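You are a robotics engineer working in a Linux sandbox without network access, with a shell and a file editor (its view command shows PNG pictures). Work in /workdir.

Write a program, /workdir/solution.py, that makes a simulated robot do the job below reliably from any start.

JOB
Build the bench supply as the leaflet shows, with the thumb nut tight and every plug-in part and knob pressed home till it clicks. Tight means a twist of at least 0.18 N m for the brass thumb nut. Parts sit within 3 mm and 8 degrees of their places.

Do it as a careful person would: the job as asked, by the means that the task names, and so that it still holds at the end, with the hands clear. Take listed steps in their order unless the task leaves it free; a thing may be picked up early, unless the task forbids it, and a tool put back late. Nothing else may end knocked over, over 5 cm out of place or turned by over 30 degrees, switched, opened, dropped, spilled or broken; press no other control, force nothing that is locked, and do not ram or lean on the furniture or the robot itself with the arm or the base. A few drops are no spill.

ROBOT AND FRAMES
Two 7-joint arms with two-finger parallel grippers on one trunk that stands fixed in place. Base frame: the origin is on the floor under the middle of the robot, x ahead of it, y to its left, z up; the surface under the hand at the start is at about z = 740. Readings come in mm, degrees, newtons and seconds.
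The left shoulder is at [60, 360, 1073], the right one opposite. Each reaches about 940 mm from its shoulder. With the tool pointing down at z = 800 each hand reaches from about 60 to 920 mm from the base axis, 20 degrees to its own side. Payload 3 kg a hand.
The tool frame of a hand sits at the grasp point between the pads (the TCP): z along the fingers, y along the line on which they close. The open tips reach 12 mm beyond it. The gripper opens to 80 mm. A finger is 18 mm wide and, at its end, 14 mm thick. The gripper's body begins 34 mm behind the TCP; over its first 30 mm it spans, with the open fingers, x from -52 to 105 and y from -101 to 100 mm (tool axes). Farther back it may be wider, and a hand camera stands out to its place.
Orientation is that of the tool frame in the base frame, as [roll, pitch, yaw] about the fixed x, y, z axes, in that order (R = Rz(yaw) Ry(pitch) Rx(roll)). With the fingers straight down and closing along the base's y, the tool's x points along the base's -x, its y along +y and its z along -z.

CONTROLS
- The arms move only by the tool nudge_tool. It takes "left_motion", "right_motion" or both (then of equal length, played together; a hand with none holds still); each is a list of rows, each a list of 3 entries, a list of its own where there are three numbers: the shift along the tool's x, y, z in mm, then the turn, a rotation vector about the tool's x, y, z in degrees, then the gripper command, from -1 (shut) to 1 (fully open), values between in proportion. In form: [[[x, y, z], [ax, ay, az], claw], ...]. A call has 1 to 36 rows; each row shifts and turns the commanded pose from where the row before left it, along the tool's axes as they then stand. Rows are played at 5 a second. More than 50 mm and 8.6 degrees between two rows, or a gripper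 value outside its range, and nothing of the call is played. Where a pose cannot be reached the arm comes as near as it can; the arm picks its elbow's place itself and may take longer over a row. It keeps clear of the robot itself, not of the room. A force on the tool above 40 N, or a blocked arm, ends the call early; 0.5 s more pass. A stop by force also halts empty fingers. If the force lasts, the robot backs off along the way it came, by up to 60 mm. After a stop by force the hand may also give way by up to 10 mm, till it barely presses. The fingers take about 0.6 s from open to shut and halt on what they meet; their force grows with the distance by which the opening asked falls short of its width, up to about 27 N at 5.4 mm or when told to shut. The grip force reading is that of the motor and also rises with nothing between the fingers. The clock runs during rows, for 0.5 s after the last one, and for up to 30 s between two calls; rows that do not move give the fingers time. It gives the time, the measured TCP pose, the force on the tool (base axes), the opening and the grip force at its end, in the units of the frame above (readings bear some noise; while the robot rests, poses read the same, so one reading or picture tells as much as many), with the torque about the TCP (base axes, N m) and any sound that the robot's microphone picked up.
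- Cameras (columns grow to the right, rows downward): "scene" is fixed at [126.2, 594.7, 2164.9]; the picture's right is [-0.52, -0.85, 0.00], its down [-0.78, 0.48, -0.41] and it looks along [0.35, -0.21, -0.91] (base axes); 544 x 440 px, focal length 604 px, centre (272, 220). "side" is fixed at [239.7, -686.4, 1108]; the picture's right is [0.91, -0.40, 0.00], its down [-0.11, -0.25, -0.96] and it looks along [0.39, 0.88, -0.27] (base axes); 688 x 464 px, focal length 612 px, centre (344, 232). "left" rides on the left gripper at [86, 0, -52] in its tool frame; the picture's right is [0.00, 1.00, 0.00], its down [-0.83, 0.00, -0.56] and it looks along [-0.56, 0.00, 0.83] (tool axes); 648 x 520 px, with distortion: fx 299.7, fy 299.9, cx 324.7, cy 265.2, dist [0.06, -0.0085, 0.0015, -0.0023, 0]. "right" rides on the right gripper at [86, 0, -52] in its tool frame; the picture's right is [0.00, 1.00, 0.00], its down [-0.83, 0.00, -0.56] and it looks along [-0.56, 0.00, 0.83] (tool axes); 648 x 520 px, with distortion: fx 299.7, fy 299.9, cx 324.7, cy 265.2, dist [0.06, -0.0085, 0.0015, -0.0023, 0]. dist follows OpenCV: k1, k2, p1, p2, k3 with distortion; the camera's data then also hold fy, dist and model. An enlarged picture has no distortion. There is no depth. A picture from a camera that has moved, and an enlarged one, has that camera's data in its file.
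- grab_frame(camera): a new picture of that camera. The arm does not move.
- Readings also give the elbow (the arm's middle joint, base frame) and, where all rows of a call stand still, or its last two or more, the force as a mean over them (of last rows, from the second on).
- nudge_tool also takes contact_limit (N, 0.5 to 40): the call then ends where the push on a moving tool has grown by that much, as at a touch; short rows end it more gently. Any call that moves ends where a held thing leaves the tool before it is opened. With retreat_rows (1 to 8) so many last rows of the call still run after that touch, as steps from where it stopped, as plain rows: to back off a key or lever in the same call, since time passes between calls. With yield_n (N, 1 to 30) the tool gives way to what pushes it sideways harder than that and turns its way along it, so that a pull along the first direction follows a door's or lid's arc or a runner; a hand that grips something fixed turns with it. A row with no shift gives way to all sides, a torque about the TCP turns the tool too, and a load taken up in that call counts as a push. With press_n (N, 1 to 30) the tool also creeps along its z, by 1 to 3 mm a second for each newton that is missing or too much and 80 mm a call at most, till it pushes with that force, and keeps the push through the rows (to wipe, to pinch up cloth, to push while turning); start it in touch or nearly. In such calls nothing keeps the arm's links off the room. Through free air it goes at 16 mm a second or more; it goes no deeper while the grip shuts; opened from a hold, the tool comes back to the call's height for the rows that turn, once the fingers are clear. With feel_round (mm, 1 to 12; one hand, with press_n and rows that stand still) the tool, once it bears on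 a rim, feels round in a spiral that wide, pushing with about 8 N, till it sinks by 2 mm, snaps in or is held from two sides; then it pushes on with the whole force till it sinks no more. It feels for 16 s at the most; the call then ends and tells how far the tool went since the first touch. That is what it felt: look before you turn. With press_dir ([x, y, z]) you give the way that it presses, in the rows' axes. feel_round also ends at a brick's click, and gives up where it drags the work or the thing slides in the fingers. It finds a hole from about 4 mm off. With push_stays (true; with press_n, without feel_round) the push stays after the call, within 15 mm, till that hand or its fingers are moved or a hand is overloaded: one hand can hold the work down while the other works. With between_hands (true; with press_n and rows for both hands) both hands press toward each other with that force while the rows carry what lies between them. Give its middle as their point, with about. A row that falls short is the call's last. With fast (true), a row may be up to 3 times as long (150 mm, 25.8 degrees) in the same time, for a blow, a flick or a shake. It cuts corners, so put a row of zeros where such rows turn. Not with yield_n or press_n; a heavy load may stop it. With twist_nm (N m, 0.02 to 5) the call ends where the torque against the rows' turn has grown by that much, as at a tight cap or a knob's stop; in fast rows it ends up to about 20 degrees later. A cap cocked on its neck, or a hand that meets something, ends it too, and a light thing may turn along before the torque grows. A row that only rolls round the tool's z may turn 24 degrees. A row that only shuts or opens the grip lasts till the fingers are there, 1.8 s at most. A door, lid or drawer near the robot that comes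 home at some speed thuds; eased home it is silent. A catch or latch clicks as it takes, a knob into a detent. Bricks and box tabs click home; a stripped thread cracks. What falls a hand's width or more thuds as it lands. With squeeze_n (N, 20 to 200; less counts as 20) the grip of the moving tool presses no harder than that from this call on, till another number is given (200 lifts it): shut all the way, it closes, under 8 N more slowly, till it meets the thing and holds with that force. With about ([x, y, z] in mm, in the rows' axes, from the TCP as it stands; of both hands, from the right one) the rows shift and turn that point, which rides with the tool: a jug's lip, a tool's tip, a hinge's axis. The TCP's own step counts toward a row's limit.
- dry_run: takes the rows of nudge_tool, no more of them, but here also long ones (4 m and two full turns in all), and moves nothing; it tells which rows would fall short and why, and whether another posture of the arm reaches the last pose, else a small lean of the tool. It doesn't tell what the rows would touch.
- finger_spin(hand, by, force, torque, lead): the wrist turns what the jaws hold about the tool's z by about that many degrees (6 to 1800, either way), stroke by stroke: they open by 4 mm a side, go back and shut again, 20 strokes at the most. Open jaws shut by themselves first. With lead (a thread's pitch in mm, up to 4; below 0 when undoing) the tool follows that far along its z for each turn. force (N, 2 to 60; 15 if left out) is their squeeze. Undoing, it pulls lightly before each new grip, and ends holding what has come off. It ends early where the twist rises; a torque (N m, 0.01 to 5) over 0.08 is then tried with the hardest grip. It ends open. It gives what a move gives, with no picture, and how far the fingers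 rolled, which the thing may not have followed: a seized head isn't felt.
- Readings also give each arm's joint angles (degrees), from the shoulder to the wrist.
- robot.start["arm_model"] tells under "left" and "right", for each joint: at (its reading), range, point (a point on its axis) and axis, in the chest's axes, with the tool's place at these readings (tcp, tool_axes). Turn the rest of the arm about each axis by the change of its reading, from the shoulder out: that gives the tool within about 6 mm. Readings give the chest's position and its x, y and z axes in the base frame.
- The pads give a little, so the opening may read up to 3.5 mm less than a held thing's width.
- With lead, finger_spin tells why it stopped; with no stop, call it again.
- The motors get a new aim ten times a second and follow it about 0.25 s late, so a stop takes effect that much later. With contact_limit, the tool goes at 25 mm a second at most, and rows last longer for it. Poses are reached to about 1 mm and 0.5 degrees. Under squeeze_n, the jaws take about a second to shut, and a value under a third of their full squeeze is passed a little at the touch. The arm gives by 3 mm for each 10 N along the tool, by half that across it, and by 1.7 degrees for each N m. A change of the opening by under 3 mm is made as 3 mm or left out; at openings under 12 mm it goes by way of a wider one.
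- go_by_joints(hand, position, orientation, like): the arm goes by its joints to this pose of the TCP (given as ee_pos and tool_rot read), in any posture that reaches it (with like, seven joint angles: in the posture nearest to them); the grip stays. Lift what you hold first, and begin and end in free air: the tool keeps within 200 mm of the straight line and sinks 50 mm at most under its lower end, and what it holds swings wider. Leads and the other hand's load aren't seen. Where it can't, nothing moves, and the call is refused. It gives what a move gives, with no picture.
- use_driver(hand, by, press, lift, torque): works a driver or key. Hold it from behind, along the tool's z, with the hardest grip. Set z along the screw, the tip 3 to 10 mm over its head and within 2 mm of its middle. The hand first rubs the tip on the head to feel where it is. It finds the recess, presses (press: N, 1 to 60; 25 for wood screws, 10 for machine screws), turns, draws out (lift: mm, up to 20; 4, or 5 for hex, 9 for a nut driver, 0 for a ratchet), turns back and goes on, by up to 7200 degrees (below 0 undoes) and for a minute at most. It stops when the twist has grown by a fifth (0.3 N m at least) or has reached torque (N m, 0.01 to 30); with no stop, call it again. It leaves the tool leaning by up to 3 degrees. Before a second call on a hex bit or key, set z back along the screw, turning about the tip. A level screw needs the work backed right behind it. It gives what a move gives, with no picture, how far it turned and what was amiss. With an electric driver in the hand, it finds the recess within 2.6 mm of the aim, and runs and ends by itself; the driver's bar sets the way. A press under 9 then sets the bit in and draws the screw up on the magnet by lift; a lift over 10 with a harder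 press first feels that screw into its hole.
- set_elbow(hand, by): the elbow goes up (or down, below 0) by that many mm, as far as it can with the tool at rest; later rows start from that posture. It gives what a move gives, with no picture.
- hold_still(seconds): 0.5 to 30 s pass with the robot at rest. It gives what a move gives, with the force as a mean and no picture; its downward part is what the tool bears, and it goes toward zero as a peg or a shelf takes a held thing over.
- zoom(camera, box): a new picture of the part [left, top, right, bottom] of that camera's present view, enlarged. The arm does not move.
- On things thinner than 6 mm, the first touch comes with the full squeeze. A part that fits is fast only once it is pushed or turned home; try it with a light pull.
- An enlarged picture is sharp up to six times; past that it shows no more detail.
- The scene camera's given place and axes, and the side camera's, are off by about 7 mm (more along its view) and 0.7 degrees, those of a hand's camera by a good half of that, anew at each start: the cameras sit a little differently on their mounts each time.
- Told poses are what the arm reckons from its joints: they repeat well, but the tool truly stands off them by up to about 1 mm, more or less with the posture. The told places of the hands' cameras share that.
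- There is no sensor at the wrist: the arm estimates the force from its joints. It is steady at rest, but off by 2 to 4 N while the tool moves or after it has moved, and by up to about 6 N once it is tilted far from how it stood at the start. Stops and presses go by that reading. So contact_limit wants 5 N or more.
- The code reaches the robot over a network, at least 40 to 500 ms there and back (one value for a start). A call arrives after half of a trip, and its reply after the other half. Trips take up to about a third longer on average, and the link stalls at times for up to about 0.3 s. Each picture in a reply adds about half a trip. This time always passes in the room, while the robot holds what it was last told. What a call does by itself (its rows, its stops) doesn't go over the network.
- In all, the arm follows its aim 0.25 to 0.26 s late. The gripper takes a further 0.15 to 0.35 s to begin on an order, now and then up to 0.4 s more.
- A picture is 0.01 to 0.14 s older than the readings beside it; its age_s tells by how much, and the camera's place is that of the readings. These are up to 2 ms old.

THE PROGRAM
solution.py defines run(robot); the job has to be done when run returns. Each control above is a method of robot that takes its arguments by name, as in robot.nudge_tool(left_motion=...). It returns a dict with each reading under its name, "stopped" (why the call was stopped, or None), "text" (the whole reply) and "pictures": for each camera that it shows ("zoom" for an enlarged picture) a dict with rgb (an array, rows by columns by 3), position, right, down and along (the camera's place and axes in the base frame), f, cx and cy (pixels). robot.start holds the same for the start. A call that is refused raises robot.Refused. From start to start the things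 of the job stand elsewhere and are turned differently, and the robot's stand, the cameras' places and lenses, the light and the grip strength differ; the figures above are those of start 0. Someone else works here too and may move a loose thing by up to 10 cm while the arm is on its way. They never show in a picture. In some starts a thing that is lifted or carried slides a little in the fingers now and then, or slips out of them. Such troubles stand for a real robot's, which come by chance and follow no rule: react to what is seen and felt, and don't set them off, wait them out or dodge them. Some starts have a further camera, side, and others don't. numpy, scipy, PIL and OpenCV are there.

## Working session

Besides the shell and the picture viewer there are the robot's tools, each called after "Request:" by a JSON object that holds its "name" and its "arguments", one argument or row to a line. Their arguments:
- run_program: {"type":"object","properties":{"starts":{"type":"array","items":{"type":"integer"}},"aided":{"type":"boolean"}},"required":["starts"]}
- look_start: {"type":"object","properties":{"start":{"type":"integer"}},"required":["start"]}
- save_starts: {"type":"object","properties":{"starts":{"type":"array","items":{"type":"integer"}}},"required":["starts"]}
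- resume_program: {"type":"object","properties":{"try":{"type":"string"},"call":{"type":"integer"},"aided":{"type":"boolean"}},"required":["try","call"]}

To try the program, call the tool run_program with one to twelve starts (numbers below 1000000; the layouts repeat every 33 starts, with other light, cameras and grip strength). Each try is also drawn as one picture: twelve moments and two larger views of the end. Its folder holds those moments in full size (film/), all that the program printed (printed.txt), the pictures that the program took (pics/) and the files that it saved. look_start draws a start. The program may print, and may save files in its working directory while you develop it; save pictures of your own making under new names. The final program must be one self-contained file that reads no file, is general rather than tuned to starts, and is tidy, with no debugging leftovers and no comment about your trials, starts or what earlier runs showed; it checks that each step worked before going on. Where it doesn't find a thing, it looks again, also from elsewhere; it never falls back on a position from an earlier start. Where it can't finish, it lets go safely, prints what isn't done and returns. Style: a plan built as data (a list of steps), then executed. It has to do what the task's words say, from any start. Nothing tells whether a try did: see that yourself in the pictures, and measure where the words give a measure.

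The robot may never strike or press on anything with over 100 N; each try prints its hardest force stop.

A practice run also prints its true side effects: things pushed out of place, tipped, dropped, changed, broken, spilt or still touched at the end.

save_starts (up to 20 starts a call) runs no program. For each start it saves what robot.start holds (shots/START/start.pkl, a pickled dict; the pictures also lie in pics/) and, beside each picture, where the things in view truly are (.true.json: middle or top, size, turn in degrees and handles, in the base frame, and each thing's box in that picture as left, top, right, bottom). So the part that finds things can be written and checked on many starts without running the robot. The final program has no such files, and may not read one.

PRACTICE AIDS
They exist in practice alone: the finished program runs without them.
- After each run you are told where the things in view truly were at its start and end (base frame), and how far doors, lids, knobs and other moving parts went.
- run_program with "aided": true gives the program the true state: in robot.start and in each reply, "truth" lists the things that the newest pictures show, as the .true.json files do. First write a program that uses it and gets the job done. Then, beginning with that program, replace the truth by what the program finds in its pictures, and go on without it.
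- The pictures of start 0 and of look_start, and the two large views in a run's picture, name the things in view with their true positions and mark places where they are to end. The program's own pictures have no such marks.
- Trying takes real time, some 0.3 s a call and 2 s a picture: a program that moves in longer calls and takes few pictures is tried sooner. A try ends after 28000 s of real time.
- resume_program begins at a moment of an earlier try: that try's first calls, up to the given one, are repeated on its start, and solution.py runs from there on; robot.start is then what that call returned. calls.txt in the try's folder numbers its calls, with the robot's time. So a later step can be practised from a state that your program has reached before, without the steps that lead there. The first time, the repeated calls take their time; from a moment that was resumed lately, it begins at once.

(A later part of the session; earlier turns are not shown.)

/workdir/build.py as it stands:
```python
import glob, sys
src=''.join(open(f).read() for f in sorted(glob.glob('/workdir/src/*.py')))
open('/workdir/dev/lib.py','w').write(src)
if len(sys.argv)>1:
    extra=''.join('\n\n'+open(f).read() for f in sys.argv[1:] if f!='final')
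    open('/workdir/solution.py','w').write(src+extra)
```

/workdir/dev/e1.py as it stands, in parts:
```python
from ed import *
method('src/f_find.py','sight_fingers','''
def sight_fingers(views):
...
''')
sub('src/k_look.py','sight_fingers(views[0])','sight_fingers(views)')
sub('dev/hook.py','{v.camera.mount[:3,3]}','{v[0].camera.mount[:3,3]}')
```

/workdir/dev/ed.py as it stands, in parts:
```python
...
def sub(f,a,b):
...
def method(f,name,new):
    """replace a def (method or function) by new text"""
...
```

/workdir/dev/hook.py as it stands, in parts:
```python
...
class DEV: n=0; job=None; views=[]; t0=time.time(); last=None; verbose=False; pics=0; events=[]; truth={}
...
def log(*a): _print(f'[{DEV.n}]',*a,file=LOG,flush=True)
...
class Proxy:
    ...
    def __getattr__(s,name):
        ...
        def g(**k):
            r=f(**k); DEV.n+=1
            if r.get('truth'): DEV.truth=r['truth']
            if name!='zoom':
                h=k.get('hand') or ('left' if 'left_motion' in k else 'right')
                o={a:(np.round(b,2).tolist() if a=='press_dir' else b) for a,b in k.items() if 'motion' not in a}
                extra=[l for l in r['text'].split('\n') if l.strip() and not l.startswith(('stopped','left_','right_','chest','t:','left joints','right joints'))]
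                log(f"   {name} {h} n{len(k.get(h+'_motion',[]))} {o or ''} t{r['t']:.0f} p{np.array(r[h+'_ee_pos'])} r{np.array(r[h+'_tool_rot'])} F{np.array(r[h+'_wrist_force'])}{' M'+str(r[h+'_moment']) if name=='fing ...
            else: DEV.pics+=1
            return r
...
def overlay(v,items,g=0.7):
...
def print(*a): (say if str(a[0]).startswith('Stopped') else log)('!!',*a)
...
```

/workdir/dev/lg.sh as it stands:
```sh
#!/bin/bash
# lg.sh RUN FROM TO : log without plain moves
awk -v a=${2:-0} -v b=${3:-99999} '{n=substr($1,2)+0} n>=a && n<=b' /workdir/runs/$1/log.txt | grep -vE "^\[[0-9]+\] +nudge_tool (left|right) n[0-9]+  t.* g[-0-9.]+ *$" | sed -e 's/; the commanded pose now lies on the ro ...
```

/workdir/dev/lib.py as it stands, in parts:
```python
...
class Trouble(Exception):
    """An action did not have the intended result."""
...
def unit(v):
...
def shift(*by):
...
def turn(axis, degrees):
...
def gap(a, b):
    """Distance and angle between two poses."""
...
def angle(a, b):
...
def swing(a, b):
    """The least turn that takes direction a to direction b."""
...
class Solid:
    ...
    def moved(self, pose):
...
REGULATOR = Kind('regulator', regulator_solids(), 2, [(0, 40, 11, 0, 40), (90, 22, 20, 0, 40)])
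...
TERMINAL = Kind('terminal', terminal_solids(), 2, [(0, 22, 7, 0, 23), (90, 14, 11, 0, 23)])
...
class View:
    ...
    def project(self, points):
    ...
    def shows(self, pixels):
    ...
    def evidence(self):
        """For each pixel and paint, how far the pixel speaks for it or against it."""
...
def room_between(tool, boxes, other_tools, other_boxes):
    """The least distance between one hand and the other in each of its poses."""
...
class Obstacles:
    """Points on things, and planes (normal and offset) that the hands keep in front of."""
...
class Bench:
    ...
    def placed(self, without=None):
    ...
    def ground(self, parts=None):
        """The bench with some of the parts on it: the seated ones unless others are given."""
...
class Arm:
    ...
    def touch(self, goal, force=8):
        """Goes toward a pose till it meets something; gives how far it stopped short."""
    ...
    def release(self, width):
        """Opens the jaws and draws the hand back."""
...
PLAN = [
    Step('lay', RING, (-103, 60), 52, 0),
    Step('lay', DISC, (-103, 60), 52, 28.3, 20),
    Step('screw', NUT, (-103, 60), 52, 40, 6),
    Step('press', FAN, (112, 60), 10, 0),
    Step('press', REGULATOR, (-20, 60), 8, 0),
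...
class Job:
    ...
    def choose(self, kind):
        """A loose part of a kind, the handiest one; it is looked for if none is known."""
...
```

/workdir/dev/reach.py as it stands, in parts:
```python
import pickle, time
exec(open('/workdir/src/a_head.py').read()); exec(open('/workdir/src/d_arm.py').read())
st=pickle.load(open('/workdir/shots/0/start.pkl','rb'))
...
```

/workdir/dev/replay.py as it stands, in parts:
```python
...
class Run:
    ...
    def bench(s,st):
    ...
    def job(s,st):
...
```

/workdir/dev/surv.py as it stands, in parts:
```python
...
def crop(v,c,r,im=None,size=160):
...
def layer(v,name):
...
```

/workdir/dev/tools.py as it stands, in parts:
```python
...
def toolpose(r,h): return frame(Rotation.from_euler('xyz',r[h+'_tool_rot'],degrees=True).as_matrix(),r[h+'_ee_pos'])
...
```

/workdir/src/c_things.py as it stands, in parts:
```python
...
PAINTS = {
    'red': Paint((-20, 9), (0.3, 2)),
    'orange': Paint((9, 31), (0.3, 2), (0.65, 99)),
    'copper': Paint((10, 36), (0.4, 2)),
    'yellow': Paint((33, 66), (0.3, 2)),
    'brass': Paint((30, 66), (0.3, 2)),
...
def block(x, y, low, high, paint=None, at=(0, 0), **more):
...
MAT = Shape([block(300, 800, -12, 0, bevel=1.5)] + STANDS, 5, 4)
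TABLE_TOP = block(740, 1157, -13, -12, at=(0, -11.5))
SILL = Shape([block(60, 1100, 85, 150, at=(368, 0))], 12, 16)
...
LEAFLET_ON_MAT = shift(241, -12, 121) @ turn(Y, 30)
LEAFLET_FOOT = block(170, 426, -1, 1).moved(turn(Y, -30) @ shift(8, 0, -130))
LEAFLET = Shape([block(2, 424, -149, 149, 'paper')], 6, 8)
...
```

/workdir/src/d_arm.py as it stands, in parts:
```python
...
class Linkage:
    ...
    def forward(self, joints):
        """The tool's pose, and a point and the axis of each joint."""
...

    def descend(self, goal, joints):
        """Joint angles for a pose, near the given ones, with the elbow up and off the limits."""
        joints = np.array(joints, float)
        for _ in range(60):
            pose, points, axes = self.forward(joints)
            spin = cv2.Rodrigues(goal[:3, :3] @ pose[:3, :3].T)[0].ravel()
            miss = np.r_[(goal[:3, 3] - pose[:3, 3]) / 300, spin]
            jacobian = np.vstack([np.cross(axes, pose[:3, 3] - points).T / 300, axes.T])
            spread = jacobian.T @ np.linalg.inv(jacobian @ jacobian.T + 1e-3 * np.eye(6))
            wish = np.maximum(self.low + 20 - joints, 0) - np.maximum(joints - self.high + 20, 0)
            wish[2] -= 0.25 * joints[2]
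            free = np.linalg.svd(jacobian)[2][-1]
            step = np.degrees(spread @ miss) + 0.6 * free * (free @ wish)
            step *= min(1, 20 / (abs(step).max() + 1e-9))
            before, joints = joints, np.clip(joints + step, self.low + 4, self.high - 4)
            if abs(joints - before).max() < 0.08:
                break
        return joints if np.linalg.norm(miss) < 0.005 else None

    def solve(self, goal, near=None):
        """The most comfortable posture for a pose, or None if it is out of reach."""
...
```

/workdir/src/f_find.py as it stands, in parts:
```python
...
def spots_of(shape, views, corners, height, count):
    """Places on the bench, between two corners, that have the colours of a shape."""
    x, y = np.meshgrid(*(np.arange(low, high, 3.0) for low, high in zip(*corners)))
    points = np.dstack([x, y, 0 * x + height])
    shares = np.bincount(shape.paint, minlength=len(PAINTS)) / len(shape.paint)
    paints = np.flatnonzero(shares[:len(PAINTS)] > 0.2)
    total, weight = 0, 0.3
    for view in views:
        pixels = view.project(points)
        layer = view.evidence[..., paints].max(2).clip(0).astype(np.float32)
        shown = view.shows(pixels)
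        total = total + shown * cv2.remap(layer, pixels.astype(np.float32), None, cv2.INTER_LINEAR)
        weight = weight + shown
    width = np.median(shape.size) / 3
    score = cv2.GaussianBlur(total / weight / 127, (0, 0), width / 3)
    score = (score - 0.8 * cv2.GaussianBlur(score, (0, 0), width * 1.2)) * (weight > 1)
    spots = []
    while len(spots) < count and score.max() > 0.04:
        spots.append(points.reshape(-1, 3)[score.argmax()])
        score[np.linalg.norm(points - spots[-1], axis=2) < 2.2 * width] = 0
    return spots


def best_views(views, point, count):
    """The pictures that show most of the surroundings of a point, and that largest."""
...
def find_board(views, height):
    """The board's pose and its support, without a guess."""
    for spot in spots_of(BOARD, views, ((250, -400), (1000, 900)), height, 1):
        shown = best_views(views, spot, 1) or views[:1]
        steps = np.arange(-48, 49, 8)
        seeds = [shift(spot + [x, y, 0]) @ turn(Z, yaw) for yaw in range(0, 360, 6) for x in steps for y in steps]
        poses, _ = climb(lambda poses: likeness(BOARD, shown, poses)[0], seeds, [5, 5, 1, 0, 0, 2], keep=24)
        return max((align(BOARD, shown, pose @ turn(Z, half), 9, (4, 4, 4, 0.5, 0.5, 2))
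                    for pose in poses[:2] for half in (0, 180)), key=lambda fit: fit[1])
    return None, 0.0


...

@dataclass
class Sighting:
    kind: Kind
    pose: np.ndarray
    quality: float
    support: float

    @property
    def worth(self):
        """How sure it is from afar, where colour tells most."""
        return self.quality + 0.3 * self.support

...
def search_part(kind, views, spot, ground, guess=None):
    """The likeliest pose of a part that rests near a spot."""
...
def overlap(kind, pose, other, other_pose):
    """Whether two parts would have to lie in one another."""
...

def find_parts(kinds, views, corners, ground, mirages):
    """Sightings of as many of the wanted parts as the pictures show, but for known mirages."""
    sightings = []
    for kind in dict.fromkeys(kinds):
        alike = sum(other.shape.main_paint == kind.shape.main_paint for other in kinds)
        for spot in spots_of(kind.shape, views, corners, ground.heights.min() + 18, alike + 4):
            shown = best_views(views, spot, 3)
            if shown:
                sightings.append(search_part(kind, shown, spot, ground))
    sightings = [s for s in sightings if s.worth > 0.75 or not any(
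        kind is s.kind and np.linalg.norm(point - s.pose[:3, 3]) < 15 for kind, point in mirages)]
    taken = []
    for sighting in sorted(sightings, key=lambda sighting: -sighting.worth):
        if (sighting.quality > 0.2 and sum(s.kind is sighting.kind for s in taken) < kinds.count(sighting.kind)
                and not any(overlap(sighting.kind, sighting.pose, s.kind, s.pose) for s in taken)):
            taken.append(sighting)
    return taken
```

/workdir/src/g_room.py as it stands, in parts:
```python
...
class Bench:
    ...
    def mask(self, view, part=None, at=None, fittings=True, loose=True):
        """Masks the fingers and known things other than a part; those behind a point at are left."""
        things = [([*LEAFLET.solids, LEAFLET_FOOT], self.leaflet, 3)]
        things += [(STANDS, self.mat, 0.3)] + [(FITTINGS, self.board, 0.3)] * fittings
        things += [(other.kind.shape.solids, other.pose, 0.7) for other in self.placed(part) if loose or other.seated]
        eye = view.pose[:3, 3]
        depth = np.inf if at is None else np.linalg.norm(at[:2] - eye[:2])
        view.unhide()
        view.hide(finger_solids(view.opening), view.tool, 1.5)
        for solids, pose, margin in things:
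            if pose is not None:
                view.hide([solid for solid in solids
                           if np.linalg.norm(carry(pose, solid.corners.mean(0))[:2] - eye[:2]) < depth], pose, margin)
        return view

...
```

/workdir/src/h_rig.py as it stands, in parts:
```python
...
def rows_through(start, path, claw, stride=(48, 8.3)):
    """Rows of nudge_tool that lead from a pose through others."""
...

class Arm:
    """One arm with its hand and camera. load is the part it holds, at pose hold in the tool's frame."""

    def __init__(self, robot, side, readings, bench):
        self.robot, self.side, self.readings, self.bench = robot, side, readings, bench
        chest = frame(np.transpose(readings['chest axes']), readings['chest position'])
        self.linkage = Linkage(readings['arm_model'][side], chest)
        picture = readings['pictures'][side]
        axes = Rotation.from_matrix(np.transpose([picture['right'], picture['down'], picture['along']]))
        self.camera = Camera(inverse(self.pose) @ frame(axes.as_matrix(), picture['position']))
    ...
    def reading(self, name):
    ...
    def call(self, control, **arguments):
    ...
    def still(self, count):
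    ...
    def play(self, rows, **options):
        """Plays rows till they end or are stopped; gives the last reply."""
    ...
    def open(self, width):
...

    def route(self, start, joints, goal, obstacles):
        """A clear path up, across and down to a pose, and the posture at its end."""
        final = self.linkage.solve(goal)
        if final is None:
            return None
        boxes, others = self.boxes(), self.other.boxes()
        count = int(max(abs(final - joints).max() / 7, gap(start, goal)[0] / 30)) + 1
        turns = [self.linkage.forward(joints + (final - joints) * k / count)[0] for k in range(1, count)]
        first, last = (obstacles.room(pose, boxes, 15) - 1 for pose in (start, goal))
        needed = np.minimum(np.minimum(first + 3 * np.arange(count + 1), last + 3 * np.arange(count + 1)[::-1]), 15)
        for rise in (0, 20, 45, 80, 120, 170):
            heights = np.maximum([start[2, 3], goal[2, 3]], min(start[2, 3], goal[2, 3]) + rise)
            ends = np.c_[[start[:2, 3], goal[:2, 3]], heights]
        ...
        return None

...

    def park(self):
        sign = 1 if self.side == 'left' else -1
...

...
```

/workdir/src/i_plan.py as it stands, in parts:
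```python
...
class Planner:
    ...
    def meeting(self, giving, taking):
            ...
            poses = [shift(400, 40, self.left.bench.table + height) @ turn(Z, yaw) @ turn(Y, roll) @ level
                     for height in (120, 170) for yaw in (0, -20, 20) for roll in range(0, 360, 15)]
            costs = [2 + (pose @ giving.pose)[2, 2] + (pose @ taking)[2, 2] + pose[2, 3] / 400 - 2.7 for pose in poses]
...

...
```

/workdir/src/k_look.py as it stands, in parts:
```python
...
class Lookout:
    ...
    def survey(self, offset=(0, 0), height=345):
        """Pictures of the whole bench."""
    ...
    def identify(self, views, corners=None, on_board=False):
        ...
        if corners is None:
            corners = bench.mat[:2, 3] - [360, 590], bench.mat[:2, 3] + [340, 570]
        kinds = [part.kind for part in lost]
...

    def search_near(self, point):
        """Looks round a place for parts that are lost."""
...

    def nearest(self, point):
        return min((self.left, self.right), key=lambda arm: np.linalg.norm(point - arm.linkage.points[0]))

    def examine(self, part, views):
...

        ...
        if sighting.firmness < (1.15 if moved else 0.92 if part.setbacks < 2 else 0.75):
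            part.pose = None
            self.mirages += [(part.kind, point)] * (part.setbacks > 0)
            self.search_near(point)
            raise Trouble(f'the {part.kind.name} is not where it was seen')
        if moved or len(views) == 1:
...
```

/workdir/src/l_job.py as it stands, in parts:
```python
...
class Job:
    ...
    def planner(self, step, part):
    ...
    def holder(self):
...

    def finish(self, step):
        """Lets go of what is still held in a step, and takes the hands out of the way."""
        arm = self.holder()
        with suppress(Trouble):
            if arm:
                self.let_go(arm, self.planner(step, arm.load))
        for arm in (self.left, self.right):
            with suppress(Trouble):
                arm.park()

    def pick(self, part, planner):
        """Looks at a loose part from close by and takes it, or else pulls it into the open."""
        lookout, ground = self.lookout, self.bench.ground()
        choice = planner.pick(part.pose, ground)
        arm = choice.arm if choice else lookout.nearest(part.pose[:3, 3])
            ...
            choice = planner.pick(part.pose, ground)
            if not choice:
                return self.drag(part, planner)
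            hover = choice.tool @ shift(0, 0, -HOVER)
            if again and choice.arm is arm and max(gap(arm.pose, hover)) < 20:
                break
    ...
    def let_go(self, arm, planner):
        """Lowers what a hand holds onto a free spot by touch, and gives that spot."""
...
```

```bash
cd /workdir/dev; cat > e2.py <<'E'
from ed import *
f='src/d_arm.py'
sub(f,'''    def descend(self, goal, joints):
        """Joint angles for a pose, near the given ones, with the elbow up and off the limits."""''','''    def descend(self, goal, joints, ease=0.6):
        """Joint angles for a pose, near the given ones; ease draws the elbow up and off the limits."""''')
sub(f,'0.6 * free * (free @ wish)','ease * free * (free @ wish)')
f='src/h_rig.py'
s=open(f).read(); a=s.index('    def route('); b=s.index('    def park(')
open(f,'w').write(s[:a]+'''    def route(self, goal):
        """A clear way to a pose: the two stops between which the joints swing.

        The hand goes straight from where it is to the first stop, and from the second to the goal."""
        linkage, obstacles, boxes, others = self.linkage, self.bench.obstacles(), self.boxes(), self.other.boxes()
        ends = [(self.pose, self.reading('joint angles')), (goal, linkage.solve(goal))]

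        def room(pose):
            return min(obstacles.room(pose, boxes, 15), room_between(self.other.pose, others, pose[None], boxes)[0])

        @cache
        def stop(end, way, length):
            pose, joints = ends[end]
            if length:
                before = stop(end, way, length - 15)
                inward = unit(np.r_[linkage.points[0, :2] * [1, 0.5] + [300, 0] - pose[:2, 3], 0])
                pose = shift(length * unit((Z, -pose[:3, 2], Z + inward, Z + 3 * inward)[way])) @ pose
                joints = before and linkage.descend(pose, before.joints, ease=0)
            found = None if joints is None else Stop(length, pose, joints, room(pose))
            return found if found and (not length or found.room > min(stop(end, 0, 0).room - 1, 10)) else None

        def swings_clear(first, last):
            count = int(max(abs(last.joints - first.joints).max() / 5, gap(first.pose, last.pose)[0] / 20)) + 1
            return all(room(linkage.forward(first.joints + (last.joints - first.joints) * k / count)[0])
                       >= min(7 + 2 * min(k, count - k), 15) for k in sorted(range(1, count), key=lambda k: k % 4))

        exits = [(0, 0)] + list(itertools.product(range(4), (30, 60, 105, 180)))
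        for pair in sorted(itertools.product(exits, exits), key=lambda pair: sum(n + 25 * way for way, n in pair)):
            stops = [stop(end, *way_out) for end, way_out in enumerate(pair)]
            if all(each and each.room > 8 for each in stops) and swings_clear(*stops):
                return stops
        raise Trouble(f'no clear way for the {self.side} hand')

    def swing_to(self, stop):
        """Turns all joints evenly to a stop, in legs so short that the robot takes no other way."""
        start = self.reading('joint angles')
        count = int(abs(stop.joints - start)[:6].max() / 60) + 1
        for before, joints in itertools.pairwise(np.linspace(start, stop.joints, count + 1)):
            pose = stop.pose if np.allclose(joints, stop.joints) else self.linkage.forward(joints)[0]
            angles = Rotation.from_matrix(pose[:3, :3]).as_euler('xyz', degrees=True)
            try:
                reply = self.call('go_by_joints', hand=self.side, position=pose[:3, 3].tolist(),
                                  orientation=angles.tolist(), like=joints.tolist())
            except Trouble:
                self.follow([self.linkage.forward(between)[0] for between in np.linspace(before, joints, 12)[1:]])
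            else:
                self.check(reply)

    def travel(self, goal):
        """Goes to a pose in free air, round whatever is in the way."""
        for _ in range(5):
            if max(gap(self.pose, goal)) < 4:
                return
            first, last = self.route(goal)
            if first.length:
                self.follow([first.pose])
            else:
                self.swing_to(last)
                if last.length:
                    self.follow([goal])
        raise Trouble(f'the {self.side} hand does not get to its aim')

'''+s[b:])
sub(f,'''class Arm:
''','''@dataclass
class Stop:
    """A pose in free air, at a length from an end of a way, with the arm's posture and the room there."""
    length: float
    pose: np.ndarray
    joints: np.ndarray
    room: float


class Arm:
''')
method(f,'follow','''
    def check(self, reply):
        if reply['stopped']:
            raise Trouble(f'the {self.side} hand was stopped: {reply["stopped"]}')

    def follow(self, path, **options):
        self.check(self.play(rows_through(self.pose, path, self.claw) + self.still(1), **options))
''')
f='src/f_find.py'
sub(f,'shares[:len(PAINTS)] > 0.2','shares[:len(PAINTS)] > 0.15')
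method(f,'find_parts','''
def find_parts(kinds, views, corners, ground, mirages):
    """Sightings of as many of the wanted parts as the pictures show, but for known mirages."""
    sightings = []
    for kind in sorted(dict.fromkeys(kinds), key=lambda kind: -list(PAINTS.values())[kind.shape.main_paint].contrast):
        wanted, found = kinds.count(kind), []
        for spot in spots_of(kind.shape, views, corners, ground.heights.min() + 18, 24):
            shown = best_views(views, spot, 3)
            if not shown or any(s.worth > 0.85 and np.linalg.norm((s.pose[:3, 3] - spot)[:2]) < 0.6 * s.kind.radius
                                for s in sightings if s.kind.shape.main_paint != kind.shape.main_paint):
                continue
            sighting = search_part(kind, shown, spot, ground)
            if sighting.worth > 0.9 or not any(
                    other is kind and np.linalg.norm(point - sighting.pose[:3, 3]) < 15 for other, point in mirages):
                found.append(sighting)
            alike = sum(other.shape.main_paint == kind.shape.main_paint for other in kinds)
            if len(found) >= (alike + 2 if sum(s.worth > 0.7 for s in found) >= wanted else alike + 9):
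                break
        sightings += found
    taken = []
    for sighting in sorted(sightings, key=lambda sighting: -sighting.worth):
        if (sighting.quality > 0.2 and sum(s.kind is sighting.kind for s in taken) < kinds.count(sighting.kind)
                and not any(overlap(sighting.kind, sighting.pose, s.kind, s.pose) for s in taken)):
            taken.append(sighting)
    return taken
''')
f='src/c_things.py'
sub(f,'TABLE_TOP = block(740, 1157, -13, -12, at=(0, -11.5))','TABLE_TOP = block(680, 1157, -13, -12, at=(-30, -11.5))')
sub(f,'LEAFLET_FOOT = block(170, 426, -1, 1).moved(turn(Y, -30) @ shift(8, 0, -130))','LEAFLET_FOOT = block(190, 426, -1, 6).moved(turn(Y, -30) @ shift(18, 0, -130))')
sub('src/k_look.py','[340, 570]','[290, 570]')
sub('dev/hook.py',""" o{r[h+'_opening']} g""",""" q{np.int32(r[h+'_joint angles']) if name=='go_by_joints' else ''} o{r[h+'_opening']} g""")
sub('dev/hook.py',"for a,b in k.items() if 'motion' not in a}","for a,b in k.items() if 'motion' not in a and name!='go_by_joints'}")
sub('dev/hook.py',"            r=f(**k); DEV.n+=1\n","""            try: r=f(**k)
            except s.Refused as e: DEV.n+=1; log('!! REFUSED',name,str(e)[:300]); raise
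            DEV.n+=1
""")
sub('dev/lg.sh','''+nudge_tool (left|right) n[0-9]+  t''','''+(nudge_tool|go_by_joints) (left|right) n[0-9]+  t''')
E
python3 e2.py; python3 ../build.py; python3 -V; cat > f6.py <<'E'
from surv import *
for name in sys.argv[1:]:
    r,b,views,T,e=survey(name); t0=time.time()
    S=find_parts([s.kind for s in PLAN],views,(b.mat[:2,3]-[360,590],b.mat[:2,3]+[290,570]),b.ground(),[])
    out=[]
    for s in S:
        c=[t for t in T if t['kind']==s.kind.name]
        if c:
            t=min(c,key=lambda t:np.linalg.norm(s.pose[:3,3]-t['centre'])); er=np.linalg.norm(s.pose[:3,3]-t['centre'])
            if er>4: out.append(f"WRONG {s.kind.name} {s.worth:.2f} {s.pose[:3,3].round()} true {t['centre']}")
        elif s.worth<0.75: out.append(f'{s.kind.name} {s.worth:.2f} {s.pose[:3,3].round()}')
    print(name,len(S),f'{time.time()-t0:.0f}s min {min(s.worth for s in S):.2f}',out,flush=True)
E
(python3 f6.py 014_start{0,1,2,3,4,5} > /tmp/a.txt &  python3 f6.py 014_start{6,7,8,9,10,11} > /tmp/b.txt; wait); cat /tmp/a.txt /tmp/b.txt
```

```text
Python 3.13.15
014_start0 20 23s min 0.71 ['terminal 0.71 [ 829. -105.  749.]']
014_start1 20 19s min 0.64 ['terminal 0.69 [793. 127. 758.]', 'terminal 0.64 [ 856. -130.  752.]']
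014_start2 20 19s min 0.60 []
014_start3 20 18s min 0.77 []
014_start4 20 17s min 0.71 []
014_start5 20 17s min 0.72 []
014_start6 20 23s min 0.70 []
014_start7 19 18s min 0.60 []
014_start8 20 18s min 0.73 []
014_start9 20 17s min 0.74 ['WRONG relay 0.87 [ 872. -155.  747.] true [870.0, -155.0, 750.0]']
014_start10 20 18s min 0.62 ['WRONG regulator 0.62 [816. -94. 762.] true [820.0, -91.0, 751.0]']
014_start11 20 17s min 0.67 ['terminal 0.67 [617. 176. 759.]']
```

```bash
cd /workdir/dev; cat > f7.py <<'E'
from surv import *
rows=[]
for name,c in (('014_start7',(741,39,772)),('014_start10',(820,-91,751)),('014_start1',(856,-130,750))):
    r,b,views,T,e=survey(name); c=np.array(c,float); K=REGULATOR if c[0]<850 else TERMINAL
    vs=best_views(views,c,3); s=search_part(K,vs,c,b.ground())
    spots=spots_of(K.shape,views,(b.mat[:2,3]-[360,590],b.mat[:2,3]+[290,570]),758,40); d=[np.linalg.norm((p-c)[:2]) for p in spots]
    print(name,len(vs),f'q{s.quality:.2f} s{s.support:.2f} err{np.linalg.norm(s.pose[:3,3]-c):.1f} tilt{angle(s.pose[:3,2],Z):.0f}','rank',int(np.argmin(d)),round(min(d)),len(spots))
    ims=[]
    for v in (vs*3)[:3]: ims+=[crop(v,c,60,overlay(v,[]),240),crop(v,c,60,layer(v,'silver' if K is REGULATOR else 'green'),240)]
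    rows.append(np.hstack(ims))
cv2.imwrite('../pics/a.png',np.vstack(rows)[:,:,::-1])
E
rm -f ../pics/a.png; python3 f7.py
```

```text
014_start7 3 q0.36 s0.76 err0.7 tilt1 rank 33 13 40
014_start10 3 q0.42 s0.65 err2.7 tilt90 rank 1 4 40
014_start1 2 q0.39 s0.70 err4.5 tilt92 rank 1 3 10
```

View /workdir/pics/a.png

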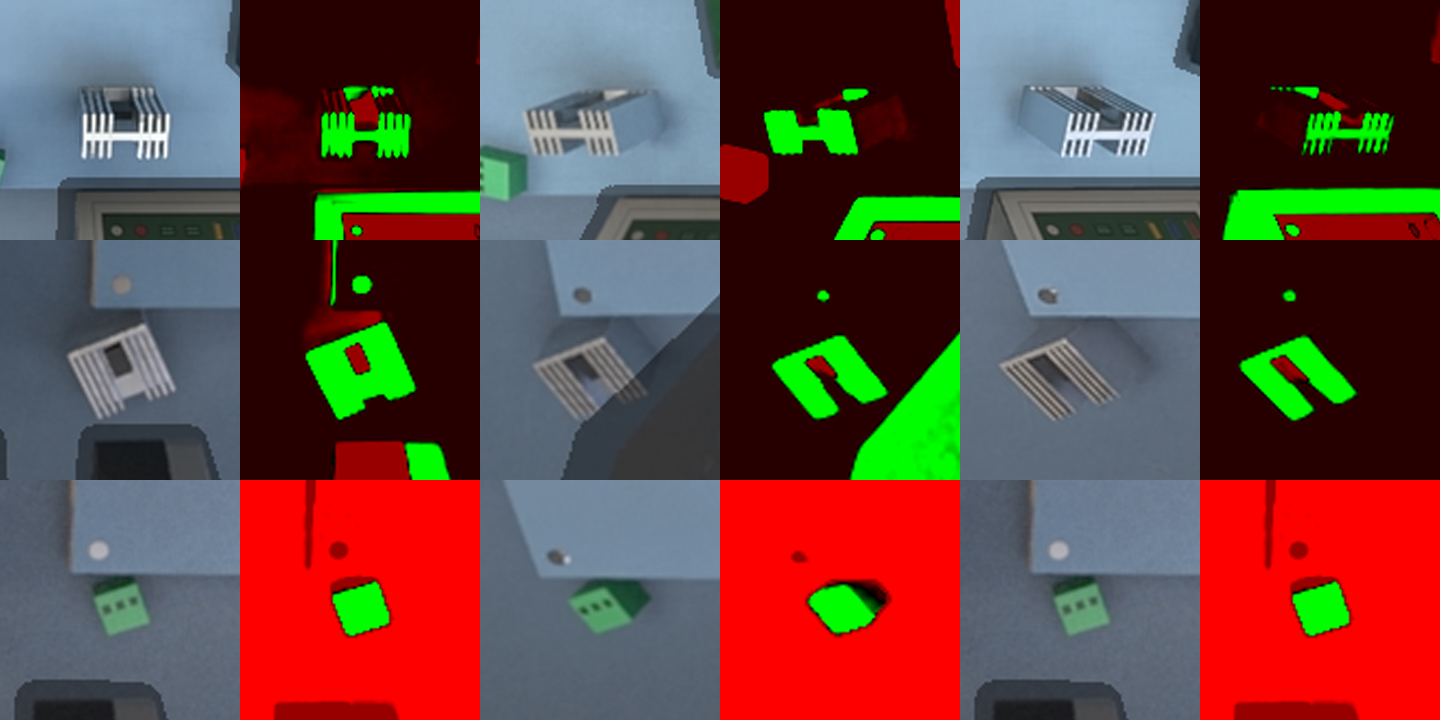

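```bash
cd /workdir/dev; cat > e3.py <<'E'
from ed import *
f='src/f_find.py'
method(f,'spots_of','''
def spots_of(shape, views, corners, heights, count):
    """Places between two corners of the bench that have the colours of a shape, at any of some heights."""
    x, y = np.meshgrid(*(np.arange(low, high, 3.0) for low, high in zip(*corners)))
    shares = np.bincount(shape.paint, minlength=len(PAINTS)) / len(shape.paint)
    paints = np.flatnonzero(shares[:len(PAINTS)] > 0.15)
    layers = [view.evidence[..., paints].max(2).clip(0).astype(np.float32) for view in views]
    width, best, spots = np.median(shape.size) / 3, 0, []
    for height in heights:
        points, total, weight = np.dstack([x, y, 0 * x + height]), 0, 0.3
        for view, layer in zip(views, layers):
            pixels = view.project(points)
            shown = view.shows(pixels)
            total = total + shown * cv2.remap(layer, pixels.astype(np.float32), None, cv2.INTER_LINEAR)
            weight = weight + shown
        score = cv2.GaussianBlur(total / weight / 127, (0, 0), width / 3)
        best = np.maximum(best, (score - 0.8 * cv2.GaussianBlur(score, (0, 0), width * 1.2)) * (weight > 1))
    while len(spots) < count and best.max() > 0.04:
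        spots.append(np.array([x.flat[best.argmax()], y.flat[best.argmax()], heights[0]]))
        best[np.hypot(x - spots[-1][0], y - spots[-1][1]) < 2.2 * width] = 0
    return spots
''')
sub(f,'((250, -400), (1000, 900)), height, 1)','((250, -400), (1000, 900)), [height], 1)')
sub(f,'''        for spot in spots_of(kind.shape, views, corners, ground.heights.min() + 18, 24):
''','''        heights = ground.heights.min() + np.array([18, 10 + kind.height])
        for spot in spots_of(kind.shape, views, corners, heights, 24):
''')
E
python3 e3.py; python3 ../build.py; (python3 f6.py 014_start{0,1,2,3,4,5} > /tmp/a.txt &  python3 f6.py 014_start{6,7,8,9,10,11} > /tmp/b.txt; wait); cat /tmp/a.txt /tmp/b.txt; grep -hE "^\[[0-9]+\] [a-zA-Z ]+: " ../runs/014_start*/log.txt | sed 's/^[^ ]* //' | grep -v "^find" | sort | uniq -c | sort -rn | head -40
```

```text
014_start0 20 22s min 0.71 ['terminal 0.71 [ 829. -105.  749.]']
014_start1 20 21s min 0.64 ['terminal 0.69 [793. 127. 758.]', 'terminal 0.64 [ 856. -130.  753.]']
014_start2 20 19s min 0.60 []
014_start3 20 19s min 0.77 []
014_start4 20 20s min 0.71 []
014_start5 20 18s min 0.72 []
014_start6 20 22s min 0.70 []
014_start7 20 18s min 0.58 []
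014_start8 20 18s min 0.73 []
014_start9 20 18s min 0.74 ['WRONG relay 0.87 [ 872. -155.  747.] true [870.0, -155.0, 750.0]']
014_start10 20 19s min 0.61 []
014_start11 20 18s min 0.70 ['terminal 0.70 [616. 177. 759.]']
     71 rectifier: there is no way to take it
     48 capacitor: no clear way for the left hand
     25 capacitor: no clear way for the right hand
     24 relay: no clear way for the right hand
     24 rectifier: no clear way for the left hand
     23 regulator: no clear way for the right hand
     23 capacitor: the right hand does not get to its aim
     17 regulator: the right hand does not get to its aim
     16 red fuse: no clear way for the right hand
      5 regulator: there is no way to take it
      5 red fuse: it has moved in the fingers
      4 capacitor: it has moved in the fingers
      3 ring transformer: the ring transformer is not where it was seen
      3 clamp disc: it is not at its place
      2 capacitor: the capacitor is not where it was seen
      1 thumb nut: the thumb nut is not where it was seen
      1 ring transformer: the left hand was stopped: stopped in row 2 (left hand): the held thing left the tool; the commanded pose is now the measured one
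      1 regulator: the right hand was stopped: stopped in row 29 (right hand): the held thing left the tool; the commanded pose is now the measured one
      1 regulator: the left hand was stopped: stopped in row 10 (left hand): the held thing left the tool; the commanded pose is now the measured one
      1 rectifier: the rectifier is not where it was seen
      1 fan: the right hand was stopped: stopped in row 8 (left hand): the held thing left the tool; the commanded pose is now the measured one
      1 fan: the left hand was stopped: stopped in row 33 (left hand): the held thing left the tool; the commanded pose is now the measured one
      1 clamp disc: the left hand was stopped: stopped in row 2 (left hand): the held thing left the tool; the commanded pose is now the measured one
      1 clamp disc: the jaws shut to 0 mm instead of 22 mm
      1 clamp disc: the clamp disc is not where it was seen
      1 capacitor: the right hand was stopped: stopped in row 7 (left hand): the held thing left the tool; the commanded pose is now the measured one
      1 capacitor: the right hand was stopped: stopped in row 35 (right hand): the held thing left the tool; the commanded pose is now the measured one
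      1 capacitor: the right hand was stopped: stopped in row 2 (right hand): the held thing left the tool; the commanded pose is now the measured one
      1 capacitor: the right hand was stopped: stopped in row 19 (right hand): the held thing left the tool; the commanded pose is now the measured one
```

```bash
cd /workdir/dev; W=210 ./lg.sh 014_start1 84 112 | grep -v "^.[0-9]*. plan\|settled"; echo; W=210 ./lg.sh 014_start8 92 132 | grep -v "^.[0-9]*. plan\|settled"
```

```text
[85] held clamp disc 0.67/0.91 moved [-0.5 0.5 0.2 -0. -0.1 0. ] err[-0.2 0.1 0.2] tilt 0.1/0 0.1s
[85] == fit clamp disc real 333s
[87] held clamp disc 0.56/0.97 moved [-0.5 0.1 0.2 0.2 0.3 0.3] err[-0.8 0.3 -0.4] tilt 0.4/0 0.1s
[87] board [666.1 244.3 767.7] yaw -90.0 0.85
[88] left n2 {'contact_limit': 10} t207 p[726.8 347.1 849.5] r[179.9 -15. 175.9] F[1.4 0.7 1.7] o19.7 g28.5 
[89] held clamp disc 0.44/0.94 moved [-0.1 0. 0.1 -0.1 0. -0. ] err[-0.9 0.2 -0.2] tilt 0.2/0 0.1s
[89] board [665.9 244.2 768. ] yaw -90.0 0.86
[94] left n7 {'contact_limit': 7} t215 p[727.1 347.6 814.5] r[179.9 -15. 175.9] F[ 0.9 -1.6 1.5] o19.7 g27.7 
[97] home clamp disc False 0.00 [0. 0. 0. 0. 0. 0.] err[ 1. 0.2 -0.3] tilt 0.1/0
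[97] clamp disc: it is not at its place
[97] == recover clamp disc real 364s
[99] == pick clamp disc real 366s
[101] part clamp disc 0.72/0.87 at [725.2 347.2 802.3] moved [ 1. 15.2] err[0.2 0.2 0.3] tilt 0.2/0
[104] part clamp disc 0.19/1.00 at [724.9 347.5 802.2] moved [0.4 0.3] err[-0.1 0.5 0.2] tilt 0.4/0
[104] part clamp disc 0.22/0.93 at [726.3 348. 803.5] moved [ 2. 11.8] err[1.3 1. 1.5] tilt 2.4/0
[108] left n7 {'contact_limit': 8} t238 p[727.1 348.2 813.2] r[-177.6 0. 59.9] F[-0.5 -1.4 -0.7] o27.8 g0.0 
[111] held clamp disc 0.59/0.97 moved [-1.1 0.1 1.1 -0.5 0.3 0.4] err[-0.2 -0.5 -0.1] tilt 1.9/1 0.1s
[111] == fit clamp disc real 388s

[92] held clamp disc 0.60/0.97 moved [-0.3 -0. 0.1 -0. 0.5 0. ] err[-0.5 0.1 -0.3] tilt 0.8/0 0.1s
[92] board [615.5 244. 767.8] yaw -90.0 0.89
[93] left n2 {'contact_limit': 10} t194 p[677.3 346.9 849. ] r[179.8 -14.8 169.4] F[-2.8 1.6 -0.6] o20.5 g26.1 
[94] held clamp disc 0.61/0.82 moved [-0. -0.1 0.2 0.2 -0.2 -0.1] err[-0.3 -0.7 0.3] tilt 0.3/0 0.1s
[94] held clamp disc 0.61/0.84 moved [ 0. -0.1 0.1 -0.7 -0.1 0.6] err[-0.3 -0.7 0.3] tilt 0.4/0 0.1s
[94] board [615.8 244.1 768.1] yaw -90.0 0.86
[101] left n7 {'contact_limit': 7} t202 p[677.6 346.7 813.2] r[179.8 -15. 168.8] F[-2.1 0.8 -1.9] o20.5 g26.1 
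[104] home clamp disc False 0.00 [0. 0. 0. 0. 0. 0.] err[ 0.8 -0.9 -0. ] tilt 0.1/0
[104] clamp disc: it is not at its place
[104] == recover clamp disc real 355s
[106] == pick clamp disc real 357s
[108] part clamp disc 0.73/0.91 at [674.8 347. 802.4] moved [1.1 0.3] err[-0.2 -1. 0.4] tilt 0.3/0
[111] part clamp disc 0.17/0.95 at [675. 347.1 802.2] moved [0.3 0.4] err[ 0. -0.9 0.2] tilt 0.2/0
[111] part clamp disc 0.17/0.95 at [675.1 347.1 802.1] moved [0.1 0.3] err[ 0.1 -0.9 0.1] tilt 0.5/0
[114] left n6 {'contact_limit': 8} t220 p[675.1 347.2 813.1] r[-179.8 0.6 60.1] F[-1.3 2.9 1.6] o27.4 g0.0 
[117] held clamp disc 0.53/0.99 moved [ 0.4 -0. -0.2 -0.1 0.5 -0. ] err[-0.4 0.4 -0.5] tilt 0.1/0 0.1s
[117] == fit clamp disc real 379s
[119] held clamp disc 0.58/0.97 moved [-0.3 0. -0. 0.1 0.7 -0. ] err[-0.1 -0.6 -0.3] tilt 1.1/1 0.1s
[119] board [615.4 244.1 768. ] yaw -89.9 0.86
[120] left n2 {'contact_limit': 10} t229 p[675.7 347.2 848.7] r[ 180. 1.5 -179.7] F[-0.3 0.9 0. ] o20.1 g26.2 
[121] held clamp disc 0.56/0.95 moved [-0.1 -0.1 0.1 0.1 0.3 -0.4] err[-0. -0.8 0.2] tilt 0.3/1 0.1s
[121] board [615.6 244.1 767.9] yaw -90.0 0.86
[125] left n7 {'contact_limit': 7} t234 p[675.5 346.8 813.4] r[179.6 1.6 179.9] F[-1.9 2.5 2.6] o20.1 g26.4 
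[128] home clamp disc False 0.00 [-0. 0.2 -0.5 0.4 0.2 0.1] err[0.7 0. 0. ] tilt 0.1/0
[128] clamp disc: it is not at its place
[128] == recover clamp disc real 402s
[130] == pick clamp disc real 404s
[132] part clamp disc 0.63/0.82 at [675.1 346.9 802. ] moved [0.7 0.5] err[ 0.1 -0.1 0. ] tilt 0.3/0
```

```bash
cd /workdir/dev; for k in 2 3 9; do W=200 ./lg.sh 014_start$k 56 66 | grep -v "^.[0-9]*. plan\|settled\|find 20\|find_\|==" | head -5; echo; done; n=$(grep "jaws shut to 0" ../runs/014_start11/log.txt | sed 's/\[\([0-9]*\).*/\1/'); W=220 ./lg.sh 014_start11 $((n-22)) $((n+10)) | grep -v "settled\|=="; echo; W=220 ./lg.sh 014_start7 300 326 | grep -v "settled\|==" | head -24
```

```text
[58] part ring transformer 0.78/0.95 at [713.2 552. 768.6] moved [ 1.2 100.5] err[-0.8 1. 2.6] tilt 0.3/0
[61] part ring transformer -0.19/0.26 at [690.3 541. 773.6] moved [25.9 92.6] err[35.3 -5. 7.6] tilt 15.8/0
[65] find 1/1 1s: ring tran 0.90 [656. 546. 768.] t6
[65] ring transformer: the ring transformer is not where it was seen

[58] part ring transformer -0.34/0.21 at [769.1 703.5 768. ] moved [14.5 57.7] err[-67.9 -53.5 14. ] tilt 74.5/0
[62] find 1/1 4s: ring tran 1.07 [837. 757. 754.] t1
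[62] ring transformer: the ring transformer is not where it was seen
[66] part ring transformer 0.75/0.95 at [836.7 756.6 755.1] moved [ 1.6 70.3] err[-0.3 -0.4 1.1] tilt 0.2/0

[58] part ring transformer -0.14/0.22 at [854.9 612.7 764.8] moved [18. 95.5] err[-52.1 -2.3 10.8] tilt 44.8/0
[62] find 1/1 1s: ring tran 1.08 [905. 614. 753.] t2
[62] ring transformer: the ring transformer is not where it was seen
[66] part ring transformer 0.75/0.96 at [905.2 614.2 753.4] moved [ 0.4 80.7] err[-1.8 -0.8 -0.6] tilt 0.3/0
[66] drag left [ -9.6 -54.2 0. ] lean40 0.5s

[65] held ring transformer 0.53/0.90 moved [ 0. -0. -0. -0. 0. 0.] err[ 0.4 0.3 -2. ] tilt 0.1/0 0.4s
[65] board [616.2 345. 768.7] yaw -90.0 0.85
[72] left n13 {'contact_limit': 7} t187 p[674.3 446.6 792.4] r[-179.9 15.9 -169.4] F[-0.5 2. -2.3] o55.4 g27.0 
[75] home ring transformer True 0.97 [ 0.6 0.6 0.8 0.2 0.3 -0.2] err[0.2 1. 0.9] tilt 0.1/0
[75] plan pick left top w22 lean4 c1.8 at [373.4 743.6 758. ] g[-0. 0. 10.9] 1.8s
[77] part clamp disc 0.74/0.88 at [372. 743.9 746.7] moved [ 0.8 79.1] err[0. 0.9 0.7] tilt 0.1/0
[77] plan pick left top w22 lean0 c1.5 at [372. 744. 757.4] g[-0. 0. 10.9] 0.5s
[80] part clamp disc 0.67/0.93 at [371.9 744. 746.8] moved [ 0.3 150.7] err[-0.1 1. 0.8] tilt 0.1/0
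[80] part clamp disc 0.74/0.90 at [371.9 743.9 747. ] moved [0.2 0.8] err[-0.1 0.9 1. ] tilt 0.1/0
[80] plan pick left top w22 lean0 c1.5 at [372. 744. 756.7] g[-0. 0. 9.9] 0.2s
[84] left n7 {'contact_limit': 8} t208 p[372.5 744.1 756.8] r[ 180. -0.2 -120. ] F[-0.5 0.2 -1.2] o27.4 g0.1 
[87] clamp disc: the jaws shut to 0 mm instead of 22 mm
[89] plan pick left top w22 lean0 c1.5 at [372. 744. 756.7] g[-0. 0. 9.9] 0.2s
[91] part clamp disc -0.29/0.00 at [372. 744. 746.8] moved [0. 0.] err[40. 59. 0.8] tilt 0.0/0
[95] find 1/1 1s: clamp dis 0.92 [333. 685. 749.] t2
[95] clamp disc: the clamp disc is not where it was seen
[97] plan pick left top w22 lean2 c1.7 at [332.8 684.4 758.6] g[-0. 0. 9.9] 0.4s

[301] right n29 t1150 p[393.9 25.3 880.9] r[-177. 45.1 -108. ] F[-0.7 0.5 0.1] o39.4 g27.0 right hand out of reach, approached as far as the arm can: row 28 (row 28: joint 6 at its end (1 is at the shoulder); short by 28
[302] right n29 t1156 p[394.9 25.5 879.8] r[-176.8 45.2 -107.9] F[0.5 1.3 0.5] o39.3 g26.6 right hand out of reach, approached as far as the arm can: row 28 (row 28: joint 6 at its end (1 is at the shoulder); short by 27
[303] right n28 t1163 p[394.3 25.9 876.7] r[-177.3 45.2 -108.3] F[0.6 2.9 0.1] o39.3 g26.7 right hand out of reach, approached as far as the arm can: row 27 (row 27: joint 6 at its end (1 is at the shoulder); short by 24
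[303] regulator: the right hand does not get to its aim
[306] right n30 t1172 p[395.1 26.2 877. ] r[-177.4 45. -108.3] F[-0.1 2.3 1.8] o39.3 g27.0 right hand out of reach, approached as far as the arm can: row 29 (row 29: joint 6 at its end (1 is at the shoulder); short by 24
[307] right n30 t1179 p[395.6 26.4 878.6] r[-177.2 45.3 -108.2] F[-0.6 2. 0.2] o39.3 g27.1 right hand out of reach, approached as far as the arm can: row 29 (row 29: joint 6 at its end (1 is at the shoulder); short by 26
[308] right n29 t1185 p[395.5 26. 877. ] r[-177.1 45.1 -107.9] F[-1.5 0.9 0.1] o39.3 g26.6 right hand out of reach, approached as far as the arm can: row 28 (row 28: joint 6 at its end (1 is at the shoulder); short by 24
[308] regulator: the right hand does not get to its aim
[311] right n30 t1194 p[395.4 26.4 877.9] r[-177.1 45. -107.9] F[-1.6 2.4 0.4] o39.3 g26.7 right hand out of reach, approached as far as the arm can: row 29 (row 29: joint 6 at its end (1 is at the shoulder); short by 25
[312] right n29 t1201 p[396.2 26.2 880. ] r[-177. 45.2 -108.2] F[-0.3 2.6 0.4] o15.2 g0.1 stopped in row 29 (right hand): the held thing left the tool; the commanded pose is now the measured one right hand out of reach, 
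[312] regulator: the right hand was stopped: stopped in row 29 (right hand): the held thing left the tool; the commanded pose is now the measured one
[319] find 1/1 1s: regulator 0.89 [465. -51. 753.] t90
[319] plan pick NONE 10.1s
[319] plan pick NONE 9.5s
[319] drag None 0.7s
[319] regulator: there is no way to take it
[321] plan pick NONE 11.1s
[321] plan pick NONE 17.2s
[321] drag None 1.6s
[321] regulator: there is no way to take it
[323] plan pick NONE 15.7s
[323] plan pick NONE 10.7s
[323] drag None 1.0s
[323] regulator: there is no way to take it
```

```bash
cd /workdir/dev; cat > g1.py <<'E'
from surv import *
r=Run('014_start7/'); st=r.states[319]; j=r.job(st); step=PLAN[st['step']]
part=j.choose(step.kind); print(part.pose, j.bench.board[:3,3])
for p in j.bench.placed(part):
    if np.linalg.norm(p.pose[:2,3]-part.pose[:2,3])<150: print(p.kind.name,p.pose[:3,3])
print([ (p.kind.name,p.pose[:3,3],p.setbacks) for p in j.bench.placed() if p.kind is REGULATOR])
E
python3 g1.py
```

```text
[[  0.52   0.72  -0.46 951.51]
 [ -0.64  -0.03  -0.77 426.11]
 [ -0.56   0.7    0.44 763.76]
 [  0.     0.     0.     1.  ]] [614.75 243.55 767.79]
[('regulator', array([464.82, -50.81, 752.67]), 18), ('regulator', array([951.51, 426.11, 763.76]), 1)]
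```

```bash
cd /workdir/dev; cat > e4.py <<'E'
from ed import *
sub('src/g_room.py','np.linalg.norm(at[:2] - eye[:2])\n','np.linalg.norm(at[:2] - eye[:2]) - 4\n')
sub('src/i_plan.py','for height in (120, 170) for yaw','for height in (80, 120, 170) for yaw')
sub('src/i_plan.py','[:60]:','[:90]:')
f='src/l_job.py'
sub(f,'''        if not choice:
            raise Trouble('there is no way to take it')
''','''        if not choice:
            self.lookout.doubt(part)
            raise Trouble('there is no way to take it')
''')
method(f,'finish','''
    def finish(self, step):
        """Lets go of what is still held in a step, and takes the hands out of the way."""
        arm = self.holder()
        with suppress(Trouble):
            if arm:
                self.let_go(arm, self.planner(step, arm.load))
        for arm in (self.left, self.right):
            with suppress(Trouble):
                if arm.load:
                    arm.touch(shift(0, 0, self.bench.table - arm.pose[2, 3]) @ arm.pose, 6)
                    arm.release(arm.opening + 20)
                arm.park()
''')
f='src/k_look.py'
sub(f,'''            part.pose = None
            self.mirages += [(part.kind, point)] * (part.setbacks > 0)
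            self.search_near(point)
''','''            self.doubt(part)
''')
sub(f,'''    def nearest(self''','''    def doubt(self, part):
        """Looks for a part anew; a sighting that has misled more than once is not trusted again."""
        point, part.pose = part.pose[:3, 3], None
        self.mirages += [(part.kind, point)] * (part.setbacks > 0)
        self.search_near(point)

    def nearest(self''')
E
python3 e4.py; python3 ../build.py; cat > g2.py <<'E'
from surv import *
for name in sys.argv[1:]:
    r=Run(name+'/'); S=[s for s in r.states.values()]; ts=[]; out={}
    for s0,s1 in zip(S,S[1:]):
        if s0['step']>7: break
        j=r.job(s0)
        for arm in (j.left,j.right):
            goal=toolpose(s1['readings'],arm.side)
            if max(gap(arm.pose,goal))<5: continue
            q=arm.linkage.solve(arm.pose)
            if q is None: print('unsolved start',s0['n'],arm.side); continue
            arm.readings[arm.side+'_joint angles']=q
            if gap(arm.other.pose,goal)[0]<150 or gap(arm.other.pose,toolpose(s1['readings'],arm.other.side))[0]>5:
                arm.readings[arm.other.side+'_ee_pos']=[380,570 if arm.side=='right' else -500,990]; arm.readings[arm.other.side+'_tool_rot']=[180,0,180]
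            t=time.time()
            try: a,b=arm.route(goal); out[a.length,b.length]=out.get((a.length,b.length),0)+1
            except Trouble as e: print(name,s0['n'],e,arm.pose[:3,3],goal[:3,3],j.bench.obstacles().room(arm.pose,arm.boxes()),j.bench.obstacles().room(goal,arm.boxes()))
            ts.append(time.time()-t)
    print(name,len(ts),f'mean {np.mean(ts):.2f} max {max(ts):.2f}',out)
E
python3 g2.py 014_start{0,3,4,6,8,11} 2>&1 | cut -c1-250
```

```text
014_start0 30 mean 0.07 max 0.40 {(0, 0): 24, (0, 30): 3, (60, 105): 1, (0, 60): 1, (60, 30): 1}
014_start3 24 mean 0.12 max 1.47 {(0, 0): 16, (180, 105): 1, (30, 0): 2, (30, 30): 1, (0, 30): 3, (0, 60): 1}
014_start4 26 mean 0.06 max 0.21 {(0, 0): 18, (0, 60): 1, (30, 60): 1, (105, 0): 1, (0, 30): 4, (30, 0): 1}
014_start6 24 mean 0.05 max 0.15 {(0, 30): 3, (0, 60): 2, (30, 0): 1, (0, 0): 18}
014_start8 30 mean 0.07 max 0.33 {(0, 0): 23, (0, 60): 3, (30, 30): 1, (105, 0): 1, (0, 30): 2}
014_start11 25 mean 0.06 max 0.30 {(0, 0): 20, (0, 30): 1, (30, 0): 1, (30, 30): 1, (0, 60): 2}
```

```bash
cd /workdir/dev; cat > e5.py <<'E'
from ed import *
f='src/h_rig.py'
method(f,'swings_clear','''
        def swings_clear(first, last):
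            count = int(max(abs(last.joints - first.joints).max() / 5, gap(first.pose, last.pose)[0] / 20)) + 1
            for k in sorted(range(1, count), key=lambda k: k % 4):
                pose = linkage.forward(first.joints + (last.joints - first.joints) * k / count)[0]
                if room(pose) < min(7 + 2 * min(k, count - k), 15) or (
                        min(gap(pose, end)[0] for end, _ in ends) > 60 and strays.room(pose, boxes) < 0):
                    return False
            return True
''')
sub(f,'''(goal, linkage.solve(goal))]
''','''(goal, linkage.solve(goal))]
        strays = Obstacles([], [(0, 0, 1, -self.bench.table - 55)])
''')
E
python3 e5.py; python3 ../build.py; python3 g2.py 014_start{0,3,11} 2>&1 | cut -c1-250; cd ..; python3 mk.py
```

```text
014_start0 30 mean 0.08 max 0.49 {(0, 0): 22, (0, 30): 5, (60, 105): 1, (0, 60): 1, (60, 30): 1}
014_start3 24 mean 0.14 max 1.75 {(0, 0): 16, (180, 105): 1, (30, 0): 2, (30, 30): 1, (0, 60): 2, (0, 30): 2}
014_start11 25 mean 0.07 max 0.31 {(0, 0): 19, (0, 105): 1, (30, 0): 1, (0, 30): 1, (30, 60): 1, (0, 60): 2}
```

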